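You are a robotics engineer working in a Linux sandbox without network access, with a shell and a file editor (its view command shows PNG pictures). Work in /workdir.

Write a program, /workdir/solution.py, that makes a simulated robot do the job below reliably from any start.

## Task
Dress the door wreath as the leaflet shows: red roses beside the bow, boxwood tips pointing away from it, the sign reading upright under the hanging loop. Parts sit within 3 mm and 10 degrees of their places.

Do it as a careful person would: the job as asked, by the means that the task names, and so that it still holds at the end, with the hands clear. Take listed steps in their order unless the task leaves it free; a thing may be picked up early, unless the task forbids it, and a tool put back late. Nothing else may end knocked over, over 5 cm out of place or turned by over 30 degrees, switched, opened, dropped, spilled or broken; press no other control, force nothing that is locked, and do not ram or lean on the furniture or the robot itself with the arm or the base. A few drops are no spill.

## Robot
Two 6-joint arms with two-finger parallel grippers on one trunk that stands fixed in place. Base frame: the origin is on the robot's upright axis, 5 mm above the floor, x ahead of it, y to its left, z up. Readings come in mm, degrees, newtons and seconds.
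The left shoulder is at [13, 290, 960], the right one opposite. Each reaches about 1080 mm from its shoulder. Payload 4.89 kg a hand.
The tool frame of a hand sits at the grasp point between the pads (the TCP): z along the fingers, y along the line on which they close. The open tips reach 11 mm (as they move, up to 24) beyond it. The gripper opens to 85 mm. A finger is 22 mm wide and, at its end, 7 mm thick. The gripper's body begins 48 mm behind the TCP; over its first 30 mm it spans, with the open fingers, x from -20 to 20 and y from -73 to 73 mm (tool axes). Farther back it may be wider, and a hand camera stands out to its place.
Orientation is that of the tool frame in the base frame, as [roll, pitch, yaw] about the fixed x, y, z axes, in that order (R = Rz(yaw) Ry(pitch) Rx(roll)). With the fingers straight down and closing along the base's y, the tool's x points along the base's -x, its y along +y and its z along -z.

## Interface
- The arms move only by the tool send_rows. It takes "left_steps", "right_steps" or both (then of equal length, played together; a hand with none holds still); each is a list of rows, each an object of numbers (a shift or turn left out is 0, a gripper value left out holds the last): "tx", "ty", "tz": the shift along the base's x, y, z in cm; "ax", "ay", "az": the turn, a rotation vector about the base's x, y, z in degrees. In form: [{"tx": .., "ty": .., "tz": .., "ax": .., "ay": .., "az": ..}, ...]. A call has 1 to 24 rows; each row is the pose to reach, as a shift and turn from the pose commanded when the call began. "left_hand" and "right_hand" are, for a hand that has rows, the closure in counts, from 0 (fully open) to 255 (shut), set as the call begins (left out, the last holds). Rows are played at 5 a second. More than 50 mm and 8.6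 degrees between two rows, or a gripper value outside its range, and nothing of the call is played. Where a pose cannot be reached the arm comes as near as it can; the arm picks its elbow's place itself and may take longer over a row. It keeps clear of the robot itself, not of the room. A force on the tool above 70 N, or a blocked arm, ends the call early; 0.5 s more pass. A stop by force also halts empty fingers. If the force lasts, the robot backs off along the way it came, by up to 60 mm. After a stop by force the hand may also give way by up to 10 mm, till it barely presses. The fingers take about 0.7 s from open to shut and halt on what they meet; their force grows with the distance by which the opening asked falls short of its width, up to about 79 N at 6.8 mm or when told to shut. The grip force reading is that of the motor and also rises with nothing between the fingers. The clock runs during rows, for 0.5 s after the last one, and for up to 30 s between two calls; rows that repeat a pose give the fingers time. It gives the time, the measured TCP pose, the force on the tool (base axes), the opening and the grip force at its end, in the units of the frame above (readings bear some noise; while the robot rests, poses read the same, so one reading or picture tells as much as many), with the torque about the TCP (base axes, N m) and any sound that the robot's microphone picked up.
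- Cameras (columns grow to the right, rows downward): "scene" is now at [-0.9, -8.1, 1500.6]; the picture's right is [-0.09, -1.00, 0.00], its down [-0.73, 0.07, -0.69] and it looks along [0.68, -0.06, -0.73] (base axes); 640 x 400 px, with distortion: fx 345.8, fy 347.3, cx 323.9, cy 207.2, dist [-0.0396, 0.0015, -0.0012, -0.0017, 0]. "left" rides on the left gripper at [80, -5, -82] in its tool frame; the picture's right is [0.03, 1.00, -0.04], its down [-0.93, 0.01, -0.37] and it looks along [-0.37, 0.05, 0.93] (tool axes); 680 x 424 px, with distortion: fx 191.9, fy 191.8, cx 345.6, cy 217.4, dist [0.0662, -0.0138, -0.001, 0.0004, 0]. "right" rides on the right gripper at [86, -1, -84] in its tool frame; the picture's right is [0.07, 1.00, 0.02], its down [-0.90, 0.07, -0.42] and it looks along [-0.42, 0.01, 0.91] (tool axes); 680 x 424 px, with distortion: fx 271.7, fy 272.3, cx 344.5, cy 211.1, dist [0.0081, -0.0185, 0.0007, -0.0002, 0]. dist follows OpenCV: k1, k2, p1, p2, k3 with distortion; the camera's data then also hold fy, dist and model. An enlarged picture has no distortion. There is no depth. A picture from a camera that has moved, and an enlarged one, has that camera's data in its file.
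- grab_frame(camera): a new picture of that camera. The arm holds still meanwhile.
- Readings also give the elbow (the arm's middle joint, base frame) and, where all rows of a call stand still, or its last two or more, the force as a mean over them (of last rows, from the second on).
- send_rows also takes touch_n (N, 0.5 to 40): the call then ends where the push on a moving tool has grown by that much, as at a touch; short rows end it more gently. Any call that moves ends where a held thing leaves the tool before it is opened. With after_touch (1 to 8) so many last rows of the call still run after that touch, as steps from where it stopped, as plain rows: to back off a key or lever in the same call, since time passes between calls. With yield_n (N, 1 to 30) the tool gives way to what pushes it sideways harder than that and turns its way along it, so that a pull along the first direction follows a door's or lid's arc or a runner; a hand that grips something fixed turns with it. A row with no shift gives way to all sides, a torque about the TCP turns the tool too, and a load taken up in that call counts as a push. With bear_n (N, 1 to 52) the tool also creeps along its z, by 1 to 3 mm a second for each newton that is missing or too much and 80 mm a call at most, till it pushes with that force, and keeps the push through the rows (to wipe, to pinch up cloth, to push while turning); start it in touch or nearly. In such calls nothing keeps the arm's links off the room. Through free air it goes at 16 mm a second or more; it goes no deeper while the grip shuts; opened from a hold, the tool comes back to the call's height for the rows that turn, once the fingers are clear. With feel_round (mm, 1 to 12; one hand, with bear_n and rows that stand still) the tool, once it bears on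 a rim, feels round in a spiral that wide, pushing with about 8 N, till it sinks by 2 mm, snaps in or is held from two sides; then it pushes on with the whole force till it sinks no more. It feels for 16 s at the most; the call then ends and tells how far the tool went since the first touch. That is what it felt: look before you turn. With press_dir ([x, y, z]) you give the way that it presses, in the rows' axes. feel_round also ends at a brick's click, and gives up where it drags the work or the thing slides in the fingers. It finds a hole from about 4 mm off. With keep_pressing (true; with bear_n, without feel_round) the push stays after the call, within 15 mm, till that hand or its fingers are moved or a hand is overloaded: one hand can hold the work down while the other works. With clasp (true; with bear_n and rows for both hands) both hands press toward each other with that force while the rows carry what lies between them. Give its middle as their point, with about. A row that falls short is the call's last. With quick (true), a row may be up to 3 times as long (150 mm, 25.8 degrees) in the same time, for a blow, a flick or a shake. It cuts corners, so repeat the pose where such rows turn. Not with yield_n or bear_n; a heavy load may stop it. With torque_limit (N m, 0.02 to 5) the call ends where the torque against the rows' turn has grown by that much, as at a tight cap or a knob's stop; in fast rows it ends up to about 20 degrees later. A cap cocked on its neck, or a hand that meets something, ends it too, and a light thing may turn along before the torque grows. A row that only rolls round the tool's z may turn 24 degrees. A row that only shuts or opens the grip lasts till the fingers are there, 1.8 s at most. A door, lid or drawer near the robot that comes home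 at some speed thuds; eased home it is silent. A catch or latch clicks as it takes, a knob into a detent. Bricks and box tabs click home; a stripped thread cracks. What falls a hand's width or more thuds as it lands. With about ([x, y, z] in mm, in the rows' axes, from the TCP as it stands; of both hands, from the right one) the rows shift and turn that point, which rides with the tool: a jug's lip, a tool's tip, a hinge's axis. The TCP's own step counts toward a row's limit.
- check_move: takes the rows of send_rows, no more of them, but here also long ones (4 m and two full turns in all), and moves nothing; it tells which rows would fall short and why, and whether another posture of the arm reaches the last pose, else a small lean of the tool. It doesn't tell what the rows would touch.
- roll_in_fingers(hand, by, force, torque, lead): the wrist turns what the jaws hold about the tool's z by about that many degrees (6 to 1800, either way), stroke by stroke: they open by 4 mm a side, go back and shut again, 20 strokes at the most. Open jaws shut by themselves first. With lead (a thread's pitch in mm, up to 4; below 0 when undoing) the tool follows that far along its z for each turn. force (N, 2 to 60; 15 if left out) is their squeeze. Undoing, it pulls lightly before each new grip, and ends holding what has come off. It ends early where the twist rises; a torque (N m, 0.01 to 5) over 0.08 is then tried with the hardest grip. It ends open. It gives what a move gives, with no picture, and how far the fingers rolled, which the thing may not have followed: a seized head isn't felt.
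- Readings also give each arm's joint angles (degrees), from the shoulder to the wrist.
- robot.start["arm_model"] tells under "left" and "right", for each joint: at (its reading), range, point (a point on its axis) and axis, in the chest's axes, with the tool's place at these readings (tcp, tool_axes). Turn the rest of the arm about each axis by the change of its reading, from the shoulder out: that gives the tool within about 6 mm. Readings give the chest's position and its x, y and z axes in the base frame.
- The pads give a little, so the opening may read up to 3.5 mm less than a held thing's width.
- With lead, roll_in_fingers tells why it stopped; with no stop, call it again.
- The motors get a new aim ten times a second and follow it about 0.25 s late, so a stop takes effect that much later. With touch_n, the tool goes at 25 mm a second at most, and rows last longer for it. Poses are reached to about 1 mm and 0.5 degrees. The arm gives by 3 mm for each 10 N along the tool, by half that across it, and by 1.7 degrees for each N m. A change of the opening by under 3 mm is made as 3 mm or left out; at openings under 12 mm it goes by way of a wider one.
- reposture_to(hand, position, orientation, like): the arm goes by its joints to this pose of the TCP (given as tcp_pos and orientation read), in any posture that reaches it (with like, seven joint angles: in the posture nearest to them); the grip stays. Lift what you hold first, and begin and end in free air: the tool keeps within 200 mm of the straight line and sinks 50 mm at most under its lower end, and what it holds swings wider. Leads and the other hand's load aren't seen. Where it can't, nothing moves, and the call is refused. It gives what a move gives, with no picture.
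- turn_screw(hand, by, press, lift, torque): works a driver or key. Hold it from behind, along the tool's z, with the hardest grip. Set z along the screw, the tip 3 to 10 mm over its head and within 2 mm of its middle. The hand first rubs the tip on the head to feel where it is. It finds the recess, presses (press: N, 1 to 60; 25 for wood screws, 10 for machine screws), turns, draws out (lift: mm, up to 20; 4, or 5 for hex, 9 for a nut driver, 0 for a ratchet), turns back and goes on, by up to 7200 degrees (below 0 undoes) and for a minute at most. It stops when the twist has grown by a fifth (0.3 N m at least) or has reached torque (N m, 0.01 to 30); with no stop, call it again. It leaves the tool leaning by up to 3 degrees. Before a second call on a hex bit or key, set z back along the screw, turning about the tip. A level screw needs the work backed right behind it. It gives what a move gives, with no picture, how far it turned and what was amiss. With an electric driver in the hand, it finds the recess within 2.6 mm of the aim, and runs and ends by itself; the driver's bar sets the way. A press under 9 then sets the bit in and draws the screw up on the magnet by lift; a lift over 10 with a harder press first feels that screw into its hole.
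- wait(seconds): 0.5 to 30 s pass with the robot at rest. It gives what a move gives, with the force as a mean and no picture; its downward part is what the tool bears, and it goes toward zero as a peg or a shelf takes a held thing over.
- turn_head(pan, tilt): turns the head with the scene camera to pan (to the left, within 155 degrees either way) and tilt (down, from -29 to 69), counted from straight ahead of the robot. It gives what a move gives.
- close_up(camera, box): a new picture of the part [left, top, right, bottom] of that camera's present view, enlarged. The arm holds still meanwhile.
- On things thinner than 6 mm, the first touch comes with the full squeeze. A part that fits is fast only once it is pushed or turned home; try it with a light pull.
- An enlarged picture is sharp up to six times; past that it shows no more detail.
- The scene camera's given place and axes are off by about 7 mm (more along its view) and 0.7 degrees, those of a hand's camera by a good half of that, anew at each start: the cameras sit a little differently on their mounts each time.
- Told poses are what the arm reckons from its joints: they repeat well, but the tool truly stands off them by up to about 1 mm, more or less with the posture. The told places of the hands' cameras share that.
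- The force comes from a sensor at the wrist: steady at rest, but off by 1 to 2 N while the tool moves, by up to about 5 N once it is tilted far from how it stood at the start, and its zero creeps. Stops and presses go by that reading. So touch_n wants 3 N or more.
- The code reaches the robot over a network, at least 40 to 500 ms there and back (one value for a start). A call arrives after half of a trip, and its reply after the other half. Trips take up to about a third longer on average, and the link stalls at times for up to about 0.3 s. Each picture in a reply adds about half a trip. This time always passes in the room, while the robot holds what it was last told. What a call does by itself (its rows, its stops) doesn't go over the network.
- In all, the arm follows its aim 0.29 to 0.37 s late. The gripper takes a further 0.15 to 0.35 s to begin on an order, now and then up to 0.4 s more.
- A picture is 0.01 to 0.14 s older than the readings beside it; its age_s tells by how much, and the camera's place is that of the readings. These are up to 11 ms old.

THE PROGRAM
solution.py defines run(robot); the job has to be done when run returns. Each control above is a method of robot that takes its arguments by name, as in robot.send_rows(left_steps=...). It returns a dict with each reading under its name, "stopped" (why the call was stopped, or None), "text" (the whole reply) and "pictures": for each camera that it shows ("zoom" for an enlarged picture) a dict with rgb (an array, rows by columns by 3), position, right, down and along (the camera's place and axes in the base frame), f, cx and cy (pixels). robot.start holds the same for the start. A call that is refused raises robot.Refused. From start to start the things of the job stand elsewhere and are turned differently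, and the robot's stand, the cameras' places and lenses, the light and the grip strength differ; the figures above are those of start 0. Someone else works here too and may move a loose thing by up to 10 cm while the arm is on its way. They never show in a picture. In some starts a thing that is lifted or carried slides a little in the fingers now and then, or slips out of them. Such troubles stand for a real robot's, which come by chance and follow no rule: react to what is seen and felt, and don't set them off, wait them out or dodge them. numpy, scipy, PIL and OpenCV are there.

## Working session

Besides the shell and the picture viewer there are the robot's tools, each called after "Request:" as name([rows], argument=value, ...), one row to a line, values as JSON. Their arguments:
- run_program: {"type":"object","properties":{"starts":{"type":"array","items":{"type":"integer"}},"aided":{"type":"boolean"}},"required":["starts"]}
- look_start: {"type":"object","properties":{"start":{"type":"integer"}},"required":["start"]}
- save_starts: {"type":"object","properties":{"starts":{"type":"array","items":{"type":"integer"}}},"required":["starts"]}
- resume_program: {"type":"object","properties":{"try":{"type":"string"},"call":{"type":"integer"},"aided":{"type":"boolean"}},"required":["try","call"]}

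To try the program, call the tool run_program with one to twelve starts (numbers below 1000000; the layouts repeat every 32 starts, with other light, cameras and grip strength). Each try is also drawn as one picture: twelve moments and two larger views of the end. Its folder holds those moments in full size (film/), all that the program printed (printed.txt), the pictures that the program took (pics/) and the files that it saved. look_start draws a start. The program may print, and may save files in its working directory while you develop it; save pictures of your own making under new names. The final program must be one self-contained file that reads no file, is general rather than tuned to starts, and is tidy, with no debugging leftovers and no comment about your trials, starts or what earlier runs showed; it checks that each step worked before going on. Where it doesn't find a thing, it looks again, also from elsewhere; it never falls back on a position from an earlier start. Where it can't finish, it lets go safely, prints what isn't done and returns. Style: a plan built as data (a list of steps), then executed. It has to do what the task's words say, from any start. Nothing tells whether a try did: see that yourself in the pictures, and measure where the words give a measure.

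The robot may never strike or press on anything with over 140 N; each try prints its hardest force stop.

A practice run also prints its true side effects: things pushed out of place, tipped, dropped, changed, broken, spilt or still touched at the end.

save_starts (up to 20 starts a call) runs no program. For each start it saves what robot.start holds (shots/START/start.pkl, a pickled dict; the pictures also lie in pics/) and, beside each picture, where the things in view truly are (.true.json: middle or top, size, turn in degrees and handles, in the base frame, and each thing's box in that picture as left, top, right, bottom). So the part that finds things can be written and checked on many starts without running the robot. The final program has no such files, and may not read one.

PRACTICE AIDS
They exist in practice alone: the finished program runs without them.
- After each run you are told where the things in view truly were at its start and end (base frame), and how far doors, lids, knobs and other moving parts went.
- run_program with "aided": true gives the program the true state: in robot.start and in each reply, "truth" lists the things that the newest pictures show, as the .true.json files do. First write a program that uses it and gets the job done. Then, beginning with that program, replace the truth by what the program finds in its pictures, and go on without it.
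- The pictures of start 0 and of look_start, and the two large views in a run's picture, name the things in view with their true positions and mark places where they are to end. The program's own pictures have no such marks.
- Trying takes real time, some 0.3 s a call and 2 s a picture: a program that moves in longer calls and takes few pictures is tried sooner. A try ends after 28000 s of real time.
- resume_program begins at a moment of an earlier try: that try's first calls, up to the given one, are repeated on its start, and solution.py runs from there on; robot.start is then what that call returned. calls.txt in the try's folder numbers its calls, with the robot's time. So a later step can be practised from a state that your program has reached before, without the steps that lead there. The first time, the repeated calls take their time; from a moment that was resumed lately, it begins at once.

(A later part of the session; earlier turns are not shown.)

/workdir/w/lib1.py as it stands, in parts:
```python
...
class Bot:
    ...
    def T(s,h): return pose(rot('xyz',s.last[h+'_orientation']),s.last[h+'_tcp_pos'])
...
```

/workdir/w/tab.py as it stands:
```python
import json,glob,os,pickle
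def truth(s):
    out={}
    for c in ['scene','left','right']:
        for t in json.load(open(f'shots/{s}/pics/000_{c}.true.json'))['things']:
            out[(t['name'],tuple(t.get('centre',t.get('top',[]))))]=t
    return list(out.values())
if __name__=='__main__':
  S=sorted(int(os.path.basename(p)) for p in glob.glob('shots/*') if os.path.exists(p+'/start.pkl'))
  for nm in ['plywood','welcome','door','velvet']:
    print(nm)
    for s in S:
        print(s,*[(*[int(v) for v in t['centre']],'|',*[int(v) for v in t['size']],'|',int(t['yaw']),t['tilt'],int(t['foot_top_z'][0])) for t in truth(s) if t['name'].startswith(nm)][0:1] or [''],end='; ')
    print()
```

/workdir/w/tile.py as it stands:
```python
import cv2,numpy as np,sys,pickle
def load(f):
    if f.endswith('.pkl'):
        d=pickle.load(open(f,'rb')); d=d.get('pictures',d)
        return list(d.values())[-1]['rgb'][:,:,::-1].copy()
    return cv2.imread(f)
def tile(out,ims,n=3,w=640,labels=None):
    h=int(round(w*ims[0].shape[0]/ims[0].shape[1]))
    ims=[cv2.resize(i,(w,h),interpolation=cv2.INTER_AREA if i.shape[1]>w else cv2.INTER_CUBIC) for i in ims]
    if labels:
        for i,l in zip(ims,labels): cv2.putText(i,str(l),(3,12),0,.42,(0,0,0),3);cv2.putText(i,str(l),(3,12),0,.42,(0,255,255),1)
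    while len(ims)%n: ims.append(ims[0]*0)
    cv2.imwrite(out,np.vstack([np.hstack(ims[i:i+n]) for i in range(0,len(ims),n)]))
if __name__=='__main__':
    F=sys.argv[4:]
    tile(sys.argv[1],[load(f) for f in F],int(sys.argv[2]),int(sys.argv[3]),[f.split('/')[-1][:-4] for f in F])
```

View /workdir/w/m1.png

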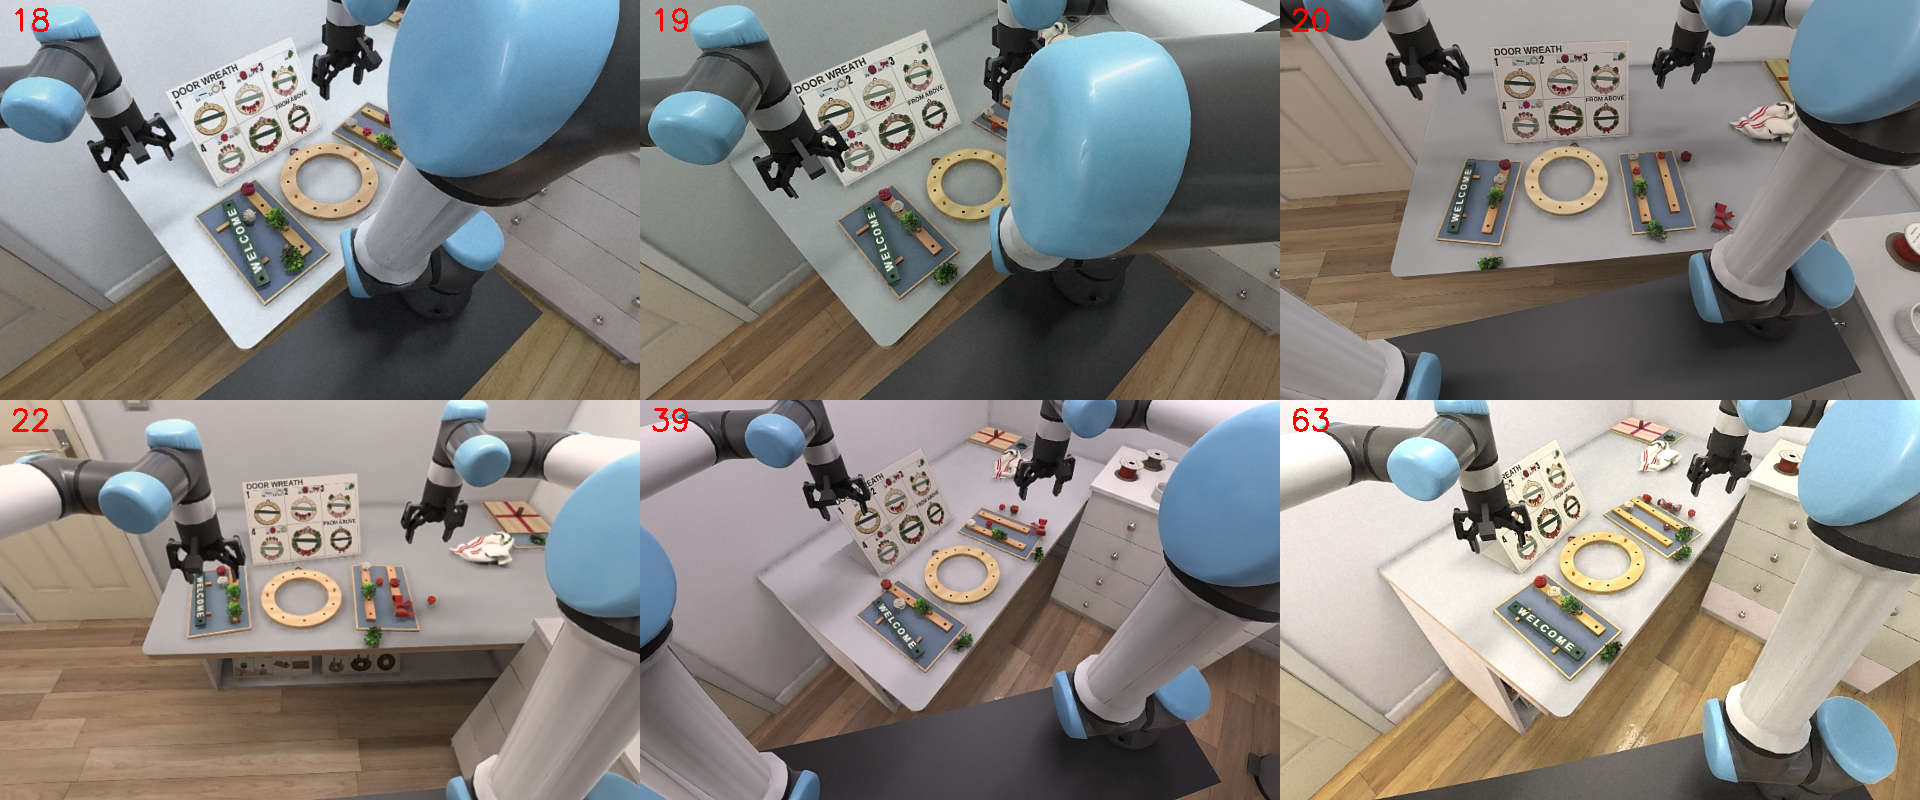

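```bash
cd /workdir; mkdir -p w/src
cat > w/src/a_geometry.py <<'E'
"""Dress the door wreath as its leaflet shows.

The hand cameras are first calibrated on the holes of the wreath frame. Each part is then found
from several sides, picked up, measured in the fingers by the other hand's camera and lowered
into its place by feel. A pick that lies too far over is first laid down more upright.
Lengths are in mm, angles in degrees, poses are 4 x 4 matrices.
"""
from dataclasses import dataclass
from functools import cached_property, lru_cache
from itertools import product

import cv2
import numpy as np
from scipy import ndimage
from scipy.optimize import least_squares
from scipy.spatial import cKDTree
from scipy.spatial.transform import Rotation

# ------------------------------------------------------------------------------------ the plan


@dataclass(frozen=True)
class Seat:
    """A hole of the frame: its angle from the frame's x axis (y points to the hanging loop),
    the kind of pick it takes and, for a square hole, the turn of that pick."""
    name: str
    kind: str
    angle: float
    turn: float = None


PLAN = [
    {"do": "find_frame", "says": "find the wreath frame"},
    {"do": "find_leaflet", "says": "find the leaflet's stand"},
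    {"do": "calibrate", "says": "calibrate the hand cameras"},
    {"do": "fit_sign", "says": "put the sign on its pegs"},
    {"do": "fit_picks", "says": "fit the bow and the red roses", "seats": [
        Seat("bow", "bow", 270.0, 0.0),
        Seat("left red rose", "red", 234.65),
        Seat("right red rose", "red", 305.35)]},
    {"do": "fit_picks", "says": "fit the boxwood", "seats": [
        Seat("lower left boxwood", "boxwood", 207.5, 117.5),
        Seat("upper left boxwood", "boxwood", 146.5, 56.5),
        Seat("lower right boxwood", "boxwood", 332.5, 62.5),
        Seat("upper right boxwood", "boxwood", 33.5, 123.5)]},
    {"do": "fit_picks", "says": "fit the berries and the cream roses", "seats": [
        Seat("left berries", "berry", 120.0),
        Seat("right berries", "berry", 60.0),
        Seat("left cream rose", "cream", 100.7),
        Seat("right cream rose", "cream", 79.3)]},
    {"do": "check_wreath", "says": "check the finished wreath"},
]
SEATS = [seat for step in PLAN for seat in step.get("seats", [])]

# Proportions of the kit; all of them are multiplied by the scale measured on the frame.
HOLE_CIRCLE, INNER_RADIUS, OUTER_RADIUS, FRAME_HEIGHT = 108.0, 87.0, 128.5, 16.5
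PEG_X, PEG_Y, PEG_HEIGHT = 107.7, 7.5, 14.5
SIGN_LENGTH, SIGN_WIDTH, SIGN_THICKNESS = 243.0, 31.3, 8.0
STEM_LENGTH, STEM_WIDTH = 13.0, 6.3
RAIL_HEIGHT, CLUTTER_HEIGHT = 22.5, 55.0


class Setback(Exception):
    """A move or a measurement did not work out; the step may be tried anew."""


# ------------------------------------------------------------------------------------ geometry

UP = np.array([0.0, 0.0, 1.0])
TOOL_DOWN = np.diag([-1.0, 1.0, -1.0])
inv = np.linalg.inv


def norm(v):
    return np.linalg.norm(v, axis=-1)


def unit(v):
    v = np.asarray(v, float)
    return v / np.maximum(norm(v), 1e-9)[..., None]


def rot(axes, angles):
    angles = np.asarray(angles, float)
    if len(axes) == 1 and angles.ndim == 1:
        angles = angles[:, None]
    return Rotation.from_euler(axes, angles, degrees=True).as_matrix()


def turn(vector):
    return Rotation.from_rotvec(vector, degrees=True).as_matrix()


def turn_between(a, b):
    """The rotation vector, in the outer frame, that takes pose a to pose b."""
    change = b[..., :3, :3] @ np.swapaxes(a[..., :3, :3], -1, -2)
    return Rotation.from_matrix(change).as_rotvec(degrees=True)


def angle_between(a, b):
    return np.degrees(np.arccos(np.clip(np.sum(unit(a) * unit(b), -1), -1, 1)))


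def heading(v):
    return np.degrees(np.arctan2(v[..., 1], v[..., 0]))


def direction(azimuth, slant):
    """The unit vector that leans from the vertical by slant, toward azimuth."""
    a, s = np.broadcast_arrays(np.radians(azimuth), np.radians(slant))
    return np.stack([np.sin(s) * np.cos(a), np.sin(s) * np.sin(a), np.cos(s)], -1)


def pose(axes=np.eye(3), at=(0, 0, 0)):
    axes, at = np.asarray(axes, float), np.asarray(at, float)
    out = np.zeros(np.broadcast_shapes(axes.shape[:-2], at.shape[:-1]) + (4, 4))
    out[..., :3, :3], out[..., :3, 3], out[..., 3, 3] = axes, at, 1
    return out


def nudge(v):
    """The pose of a rotation vector followed by a shift."""
    return pose(turn(v[..., :3]), v[..., 3:6])


def shifted(frame, by):
    return pose(frame[..., :3, :3], frame[..., :3, 3] + by)


def carry(frame, points):
    """Points given in a frame (or in each of many), expressed in the outer frame."""
    points = np.asarray(points, float)
    if points.ndim == 1:
        return frame[..., :3, :3] @ points + frame[..., :3, 3]
    return points @ np.swapaxes(frame[..., :3, :3], -1, -2) + frame[..., None, :3, 3]


def grid(*axes):
    return np.stack(np.meshgrid(*axes, indexing="ij"), -1).astype(float)


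def disc(radius):
    size = 2 * int(round(radius)) + 1
    return cv2.getStructuringElement(cv2.MORPH_ELLIPSE, (size, size))


def planar_fit(model, seen, scaled=False):
    """The level pose (and scale) that best lays model points onto seen points."""
    a, b = model[:, 0] + 1j * model[:, 1], seen[:, 0] + 1j * seen[:, 1]
    factor = np.vdot(a - a.mean(), b - b.mean()) / np.vdot(a - a.mean(), a - a.mean())
    if not scaled:
        factor /= abs(factor)
    at = b.mean() - factor * a.mean()
    height = np.mean(seen[:, 2] - model[:, 2])
    return pose(rot("z", np.angle(factor, deg=True)), [at.real, at.imag, height]), abs(factor)


# ------------------------------------------------------------------------------------ the arms

SIDE = {"left": 1, "right": -1}
OTHER = {"left": "right", "right": "left"}
UPPER_ARM, FOREARM, WRIST_OFFSET, WRIST_LINK, HAND_LENGTH = 425.0, 392.2, 134.0, 100.0, 242.0
FULL_OPENING = 85.0


def shoulder(hand):
    return np.array([60.0, 420.0 * SIDE[hand], 960.0])


def posture(hand, tools):
    """Arm angles (heading, shoulder, elbow, wrist pitch, lean, roll) for tool poses, and whether
    each lies well inside the joints' ranges and away from the singular postures."""
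    tools = tools.reshape(-1, 4, 4)
    wrist = tools[:, :3, 3] - HAND_LENGTH * tools[:, :3, 2] - shoulder(hand)
    out = np.maximum(norm(wrist[:, :2]), WRIST_OFFSET + 1)
    swing = heading(wrist) + SIDE[hand] * np.degrees(np.arcsin(WRIST_OFFSET / out))
    m = rot("z", -swing) @ tools[:, :3, :3] @ TOOL_DOWN
    pitch = np.arctan2(m[:, 0, 2], m[:, 2, 2])
    lean = -np.arcsin(np.clip(m[:, 1, 2], -1, 1))
    roll = np.arctan2(m[:, 1, 0], m[:, 1, 1])
    x = np.sqrt(out ** 2 - WRIST_OFFSET ** 2) - WRIST_LINK * np.cos(pitch)
    z = wrist[:, 2] + WRIST_LINK * np.sin(pitch)
    cosine = (x * x + z * z - UPPER_ARM ** 2 - FOREARM ** 2) / (2 * UPPER_ARM * FOREARM)
    elbow = np.arccos(np.clip(cosine, -1, 1))
    lift = np.arctan2(x, z) - np.arctan2(FOREARM * np.sin(elbow),
                                         UPPER_ARM + FOREARM * np.cos(elbow))
    q = np.column_stack([swing, np.degrees([lift, elbow, pitch, lean, roll]).T])
    fine = ((q[:, 2] > 16) & (q[:, 2] < 152) & (x > 140) & (abs(q[:, 3]) < 80)
            & (abs(q[:, 4]) < 66) & (abs(q[:, 5]) < 171))
    return q, fine


def arm_links(hand, q):
    """Tool poses for arm angles, and balls (middles, radii) that cover the arm's links."""
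    ahead, aside = direction(q[:, 0], 90), SIDE[hand] * direction(q[:, 0] - 90, 90)
    root = shoulder(hand) + 0 * ahead
    elbow = root + UPPER_ARM * direction(q[:, 0], q[:, 1])
    cuff = elbow + FOREARM * direction(q[:, 0], q[:, 1] + q[:, 2])
    link = direction(q[:, 0], 90 + q[:, 3])
    bend = cuff + WRIST_OFFSET * aside
    axes = rot("z", q[:, 0]) @ rot("YXZ", q[:, 3:]) @ TOOL_DOWN
    tools = pose(axes, bend + WRIST_LINK * link + HAND_LENGTH * axes[:, :, 2])
    rods = [(root, root + 150 * aside, 75, 2), (root + 138 * aside, elbow + 138 * aside, 65, 5),
            (elbow, cuff, 50, 7), (cuff - 20 * aside, bend, 44, 3),
            (bend - 25 * link, bend + 50 * link, 46, 2)]
    middles = [a + (b - a) * t for a, b, _, n in rods for t in np.linspace(0, 1, n)]
    return tools, np.stack(middles, 1), np.array([r for _, _, r, n in rods for _ in range(n)])


def tip_reach(opening):
    """How far the fingertips stand beyond the TCP at this opening."""
    return np.sqrt(57.0 ** 2 - (opening / 2 - 6.2) ** 2) - 33.0


def finger_balls(opening):
    tip, half = tip_reach(opening), opening / 2
    one = [(0, half + 4, tip - 9, 13), (0, half + 8, tip - 29, 14), (0, half + 14, tip - 48, 17)]
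    return np.array([(x, side * y, z, r) for side in (1, -1) for x, y, z, r in one])


def body_balls(opening):
    """Balls (x, y, z, radius in the tool frame) over the knuckles, palm, wrist and camera."""
    knuckles = [(0, side * y, z, r) for side in (1, -1)
                for y, z, r in [(opening / 4 + 33, -48, 22), (48, -75, 25)]]
    return np.array(knuckles + [(0, 0, -72, 26), (0, 0, -105, 41), (0, 0, -140, 42),
                                (0, 0, -180, 42), (0, 0, -225, 45), (0, 0, -265, 46),
                                (87, 0, -94, 30), (55, 0, -118, 26)], float)


def finger_points(opening):
    """Points on the surface of both fingers, in the tool frame."""
    tip, half = tip_reach(opening), opening / 2
    sections = [(0, 7, 7), (3, 11, 7), (8, 11, 13), (14, 11, 15), (21, 11, 15), (29, 11, 15),
                (38, 11, 16), (48, 14, 27)]
    return np.array([(x * wide, side * (half + y * thick), tip - back)
                     for back, wide, thick in sections for side in (1, -1)
                     for x, y in product((-1, 0, 1), (0, 0.5, 1)) if back == 0 or x or y != 0.5])
E
cat > w/src/b_vision.py <<'E'


# ------------------------------------------------------------------------------------ pictures


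class Shot:
    """A picture with its camera's pose and lens."""

    def __init__(self, camera, data, correction=np.eye(4)):
        self.camera, self.rgb = camera, np.asarray(data["rgb"], np.uint8)
        axes = np.column_stack([data["right"], data["down"], data["along"]])
        self.told = pose(Rotation.from_matrix(axes).as_matrix(), data["position"])
        self.pose = self.told @ correction
        self.focal = np.array([data["f"], data.get("fy", data["f"])], float)
        self.middle = np.array([data["cx"], data["cy"]], float)
        self.bulge = np.asarray(data.get("dist", (0, 0)), float)[:2]
        self.size = np.array(self.rgb.shape[1::-1])
        self.hidden = np.zeros(self.rgb.shape[:2], np.uint8)

    def project(self, points):
        local = (np.asarray(points, float) - self.pose[:3, 3]) @ self.pose[:3, :3]
        flat = local[..., :2] / np.maximum(local[..., 2:], 1.0)
        if self.bulge.any():
            r2 = np.minimum(np.sum(flat * flat, -1, keepdims=True), 4.0)
            flat = flat * (1 + self.bulge[0] * r2 + self.bulge[1] * r2 * r2)
        return flat * self.focal + self.middle

    def rays(self, pixels):
        flat = (np.asarray(pixels, float) - self.middle) / self.focal
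        return unit(np.concatenate([flat, np.ones_like(flat[..., :1])], -1) @ self.pose[:3, :3].T)

    def on_level(self, pixels, height):
        rays = self.rays(pixels)
        return self.pose[:3, 3] + rays * (height - self.pose[2, 3]) / np.minimum(rays[..., 2:], -1e-3)

    def pixels_per_mm(self, point):
        return self.focal[0] / max((point - self.pose[:3, 3]) @ self.pose[:3, 2], 1.0)

    def sample(self, layer, points, outside=0):
        """The values of a picture-sized layer at the pixels where points appear."""
        u, v = np.moveaxis(np.rint(self.project(points)).astype(np.int64), -1, 0)
        inside = (u >= 0) & (v >= 0) & (u < self.size[0]) & (v < self.size[1])
        values = layer[v * inside, u * inside]
        values[~inside] = outside
        return values

    def sees(self, points):
        return self.sample(self.hidden, points, outside=1) == 0

    def hide_hand(self, tool, opening, margin=1.5):
        """Mark the pixels that a gripper covers."""
        tip, half = tip_reach(opening), opening / 2
        sections = [(tip + margin, 11, half, half + 7), (tip - 7, 11, half, half + 15),
                    (tip - 38, 11, half, half + 16), (tip - 46, 20, half, half + 28),
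                    (-80, 20, 6, 73)]
        blocks = [[(x * (wide + margin), side * y, z) for z, wide, near, far in pair
                   for x in (1, -1) for y in (near - margin, far + margin)]
                  for pair in zip(sections, sections[1:]) for side in (1, -1)]
        blocks.append(list(product((-20, 20), (-25, 25), (-46, -80))))
        for block in blocks:
            corners = np.clip(self.project(carry(tool, block)), -2e4, 2e4).astype(np.int32)
            cv2.fillConvexPoly(self.hidden, cv2.convexHull(corners), 1)

    @cached_property
    def smooth(self):
        return cv2.GaussianBlur(self.rgb.astype(np.float32), (0, 0), 0.9)

    @cached_property
    def warmth(self):
        red, blue = self.smooth[..., 0], self.smooth[..., 2]
        return (red - blue) / (red + blue + 20)


def triangulate(origins, rays):
    """The points nearest to bundles of rays (the views along the first axis)."""
    across = np.eye(3) - rays[..., :, None] * rays[..., None, :]
    origins = origins.reshape((len(origins),) + (1,) * (rays.ndim - 2) + (3, 1))
    return np.linalg.solve(across.sum(0) + 1e-9 * np.eye(3), (across @ origins).sum(0))[..., 0]


# ------------------------------------------------------------------------------------ the frame


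class Frame:
    """The wreath frame: origin in the middle of its top face, y toward the hanging loop."""

    def __init__(self, where, scale):
        self.pose, self.scale = where, scale

    @property
    def middle(self):
        return self.pose[:3, 3]

    @property
    def table(self):
        return self.pose[2, 3] - FRAME_HEIGHT * self.scale

    def seat(self, seat):
        return self.pose @ pose(rot("z", seat.turn or 0.0), self.scale * hole_pattern([seat])[0])

    def sign_seat(self):
        return self.pose @ pose(at=self.scale * np.array([0, PEG_Y, SIGN_THICKNESS]))


def hole_pattern(seats):
    return HOLE_CIRCLE * direction(np.array([seat.angle for seat in seats]), 90)


def find_ring(shot, around, reach, scale=1.0):
    """The most ring-like patch of plywood around a point: (score, middle)."""
    cell = 4.0
    steps = np.arange(-reach - 160, reach + 160, cell)
    points = grid(steps, steps, [0])[:, :, 0] + around
    seen = shot.sees(points).astype(np.float32)
    warm = np.clip(shot.sample(shot.warmth, points), -0.05, 0.2) * seen
    offsets = grid(np.arange(-160, 161, cell), np.arange(-160, 161, cell))
    radius, sector = norm(offsets) / scale, (heading(offsets) % 360) // 45

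    def mean_over(mask):
        kernel = (mask / mask.sum()).astype(np.float32)
        share = cv2.filter2D(seen, -1, kernel, borderType=cv2.BORDER_CONSTANT)
        total = cv2.filter2D(warm, -1, kernel, borderType=cv2.BORDER_CONSTANT)
        return np.where(share > 0.4, total / np.maximum(share, 0.4), np.nan)

    score = 0
    for s in range(8):
        band, inside, outside = (mean_over((sector == s) & (radius > a) & (radius < b))
                                 for a, b in [(92, 124), (50, 78), (138, 150)])
        score = score + np.clip(np.nan_to_num(band - np.maximum(inside, outside)), -0.03, 0.15) / 8
    score = cv2.GaussianBlur(score, (0, 0), 1.5)
    best = np.unravel_index(np.argmax(score), score.shape)
    return score[best], points[best]


def find_holes(shot, near):
    """The pixels of the dark spots that plywood surrounds."""
    density = shot.pixels_per_mm(near)
    wood = shot.smooth[..., 0] - 0.7 * shot.smooth[..., 2]
    size = 2 * int(8 * density) + 1
    around = cv2.morphologyEx(wood, cv2.MORPH_CLOSE, np.ones((size, size), np.uint8))
    count, labels, boxes, _ = cv2.connectedComponentsWithStats(
        (wood < 0.55 * around).astype(np.uint8))
    found = []
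    for label, (x, y, w, h, area) in enumerate(boxes):
        if (not 6 < area / density ** 2 < 160 or area < 5 or min(x, y) < 5
                or x + w > shot.size[0] - 5 or y + h > shot.size[1] - 5):
            continue
        window = np.s_[y - 4:y + h + 4, x - 4:x + w + 4]
        spot = (labels[window] == label).astype(np.uint8)
        core = cv2.dilate(spot, disc(2))
        rim = cv2.dilate(spot, disc(4)) > core
        level = np.median(wood[window][rim])
        if (np.median(shot.warmth[window][rim]) < 0.06 or shot.hidden[window].any()
                or np.percentile(wood[window][rim], 4) < 0.7 * level):
            continue
        weight = np.clip((0.8 - wood[window] / level) / 0.45, 0, 1) * core
        if weight.sum() > 2:
            found.append(np.array(ndimage.center_of_mass(weight))[::-1] + (x - 4, y - 4))
    return np.array(found).reshape(-1, 2)


def match_holes(shot, height, seats, scales=(0.85, 1.18)):
    """Lay the pattern of open holes over those seen: (frame, seat numbers, pixels) or None."""
    pixels = find_holes(shot, shot.on_level(shot.size / 2, height))
    if len(pixels) < 5:
        return None
    points, pattern = shot.on_level(pixels, height), hole_pattern(seats)
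    seen, model = points[:, 0] + 1j * points[:, 1], pattern[:, 0] + 1j * pattern[:, 1]
    i, j, a, b = np.array([pair + slots for pair in zip(*np.triu_indices(len(seen), 1))
                           for slots in product(range(len(model)), repeat=2)
                           if abs(model[slots[0]] - model[slots[1]]) > 90]).T
    factor = (seen[i] - seen[j]) / (model[a] - model[b])
    fair = (abs(factor) > scales[0]) & (abs(factor) < scales[1])
    if not fair.any():
        return None
    laid = seen[i[fair], None] + factor[fair, None] * (model - model[a[fair], None])
    gaps = abs(laid[:, :, None] - seen)
    gaps = gaps[np.argmin(np.minimum(gaps.min(2), 3.5).sum(1))]
    numbers = np.flatnonzero(gaps.min(1) < 3.0)
    if len(numbers) < 5:
        return None
    spots = gaps.argmin(1)[numbers]
    return Frame(*planar_fit(pattern[numbers], points[spots], scaled=True)), numbers, pixels[spots]


def adjust_cameras(sightings, frame):
    """Solve for how each hand camera truly sits, from (shot, stay, seat numbers, pixels); the
    frame may have lain elsewhere in each stay. Gives (corrections, last frame, mean miss)."""
    pattern, stays = hole_pattern(SEATS), sorted({stay for _, stay, _, _ in sightings})

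    def unpack(v):
        corrections = {"left": nudge(v[:6]), "right": nudge(v[6:12])}
        frames = {stay: Frame(pose(rot("z", yaw), [x, y, v[12]]), v[13] / 100)
                  for stay, (x, y, yaw) in zip(stays, v[17:].reshape(-1, 3))}
        return corrections, frames

    def misses(v):
        corrections, frames = unpack(v)
        out = [v[:12] * np.tile([0.4, 0.4, 0.4, 0.04, 0.04, 0.02], 2), 0.5 * v[14:17]]
        for shot, stay, numbers, pixels in sightings:
            holes = carry(frames[stay].pose, frames[stay].scale * pattern[numbers])
            holes = holes + SIDE[shot.camera] * v[14:17]
            local = carry(inv(shot.told @ corrections[shot.camera]), holes)
            out.append((local[:, :2] - (pixels - shot.middle) / shot.focal * local[:, 2:]).ravel())
        return np.concatenate(out)

    guesses = {}
    for shot, stay, numbers, pixels in sightings:
        where, _ = planar_fit(pattern[numbers], shot.on_level(pixels, frame.middle[2]), scaled=True)
        guesses[stay] = [*where[:2, 3], heading(where[:3, 0])]
    start = np.concatenate([np.zeros(12), [frame.middle[2], 100 * frame.scale], np.zeros(3),
                            *[guesses[stay] for stay in stays]])
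    solved = least_squares(misses, start)
    solved = least_squares(misses, solved.x, loss="soft_l1", f_scale=0.4)
    corrections, frames = unpack(solved.x)
    return corrections, frames[stays[-1]], np.mean(abs(solved.fun[15:]))


def find_stand(first, second, table):
    """The leaning sheet that two pictures show above the table: (pose, half width, length).
    The pose's origin is the middle of the sheet's foot, y runs up the sheet, z is its normal."""
    sift = cv2.SIFT_create(contrastThreshold=0.02)
    (spots_a, marks_a), (spots_b, marks_b) = (
        sift.detectAndCompute(cv2.cvtColor(shot.rgb, cv2.COLOR_RGB2GRAY), 1 - shot.hidden)
        for shot in (first, second))
    if min(len(spots_a), len(spots_b)) < 30:
        return None
    pairs = [best for best, runner_up in cv2.BFMatcher().knnMatch(marks_a, marks_b, k=2)
             if best.distance < 0.8 * runner_up.distance]
    pixels_a = np.array([spots_a[pair.queryIdx].pt for pair in pairs]).reshape(-1, 2)
    pixels_b = np.array([spots_b[pair.trainIdx].pt for pair in pairs]).reshape(-1, 2)
    points = triangulate(np.array([first.pose[:3, 3], second.pose[:3, 3]]),
                         np.array([first.rays(pixels_a), second.rays(pixels_b)]))
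    points = points[(norm(first.project(points) - pixels_a) < 3)
                    & (points[:, 2] > table + CLUTTER_HEIGHT) & (points[:, 2] < table + 320)]
    if len(points) < 30:
        return None
    a, b, c = points[np.random.default_rng(0).integers(len(points), size=(3, 400))]
    normals = unit(np.cross(b - a, c - a))
    close = abs(points @ normals.T - np.sum(a * normals, 1)) < 5
    points = points[close[:, np.argmax(close.sum(0) * (norm(normals[:, :2]) > 0.5))]]
    if len(points) < 30:
        return None
    normal = np.linalg.svd(points - points.mean(0), full_matrices=False)[2][2]
    normal *= np.sign(normal[2])
    across = unit(np.cross(UP, normal))
    sheet = pose(np.column_stack([across, np.cross(normal, across), normal]), points.mean(0))
    local = np.sort(carry(inv(sheet), points), axis=0)
    low, high = local[1], local[-2]
    foot = (table - sheet[2, 3]) / sheet[2, 1]
    return (sheet @ pose(at=[(low[0] + high[0]) / 2, foot, 0]),
            max((high[0] - low[0]) / 2 + 25, 215), max(high[1] - foot + 25, 310))
E
cat > w/t_ring.py <<'E'
import sys; sys.path.insert(0,'w')
exec(open('w/src/a_geometry.py').read()+open('w/src/b_vision.py').read())
from tab import *
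import time
S=sorted(int(os.path.basename(p)) for p in glob.glob('shots/*') if os.path.exists(p+'/start.pkl'))
ims=[]
for s in S:
    d=pickle.load(open(f'shots/{s}/start.pkl','rb')); T={t['name'][:7]:t for t in truth(s)}; r=T['plywood']
    c=np.array(r['centre'])-rot('z',r['yaw'])@[0,15.5,0]
    o=[]
    for cam in('scene','left','right'):
        sc,m=find_ring(Shot(cam,d['pictures'][cam]),np.array([650,-100,760.]),550)
        o.append(f'{sc:.3f}/{norm((m-c)[:2]):.0f}')
    print(s,*o,end=' | ')
    if 'door wr' in T:
        L=T['door wr']; k=L['size'][0]/400
        F=pose(rot('z',L['yaw']),L['centre'])
        g=grid(np.linspace(1,-1,150),np.linspace(-1,1,200))
        P=carry(F,(np.stack([g[...,1]*200,g[...,0]*85,g[...,0]*126],-1)*k).reshape(-1,3)).reshape(150,200,3)
        sh=Shot('scene',d['pictures']['scene']); ims.append(cv2.remap(sh.rgb,sh.project(P).astype(np.float32),None,cv2.INTER_CUBIC)[...,::-1].copy())
from tile import tile
tile('w/a.png',ims,7,230)
E
python3 w/t_ring.py
```

```text
0 0.135/27 0.120/11 0.122/12 | 1 0.114/7 0.118/13 0.128/18 | 2 0.129/15 0.114/10 0.112/11 | 3 0.125/12 0.109/10 0.099/5 | 4 0.095/15 0.115/15 0.107/14 | 5 0.086/15 0.107/10 0.097/9 | 6 0.059/15 0.081/7 0.052/9 | 8 0.126/6 0.088/22 0.097/23 | 9 0.135/22 0.104/2 0.111/21 | 10 0.114/6 0.122/20 0.129/12 | 11 0.137/10 0.139/22 0.125/16 | 12 0.099/23 0.117/5 0.108/13 | 13 0.060/22 0.083/11 0.097/14 | 14 0.115/1 0.121/5 0.118/7 | 16 0.117/21 0.071/21 0.141/13 | 17 0.119/3 0.082/19 0.093/11 | 18 0.097/12 0.065/40 0.133/2 | 19 0.094/22 0.104/24 0.111/11 | 20 0.106/12 0.084/12 0.072/11 | 21 0.112/11 0.099/8 0.117/10 | 22 0.122/7 0.112/7 0.135/2 | 23 0.079/23 0.081/13 0.080/9 | 24 0.110/35 0.087/16 0.120/14 | 25 0.109/12 0.107/10 0.138/4 | 26 0.124/28 0.124/18 0.133/11 | 27 0.112/13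 0.100/8 0.114/13 | 28 0.095/16 0.113/10 0.094/20 | 29 0.079/6 0.072/10 0.112/14 | 30 0.056/10 0.103/9 0.105/10 | 32 0.073/20 0.083/20 0.093/16 | 33 0.132/14 0.115/16 0.111/14 | 39 0.134/8 0.134/8 0.139/8 | 47 0.078/5 0.116/23 0.108/22 | 63 0.096/37 0.081/18 0.120/8 | 64 0.134/23 0.101/23 0.091/12 | 1000 0.131/3 0.124/11 0.112/16 | 
```

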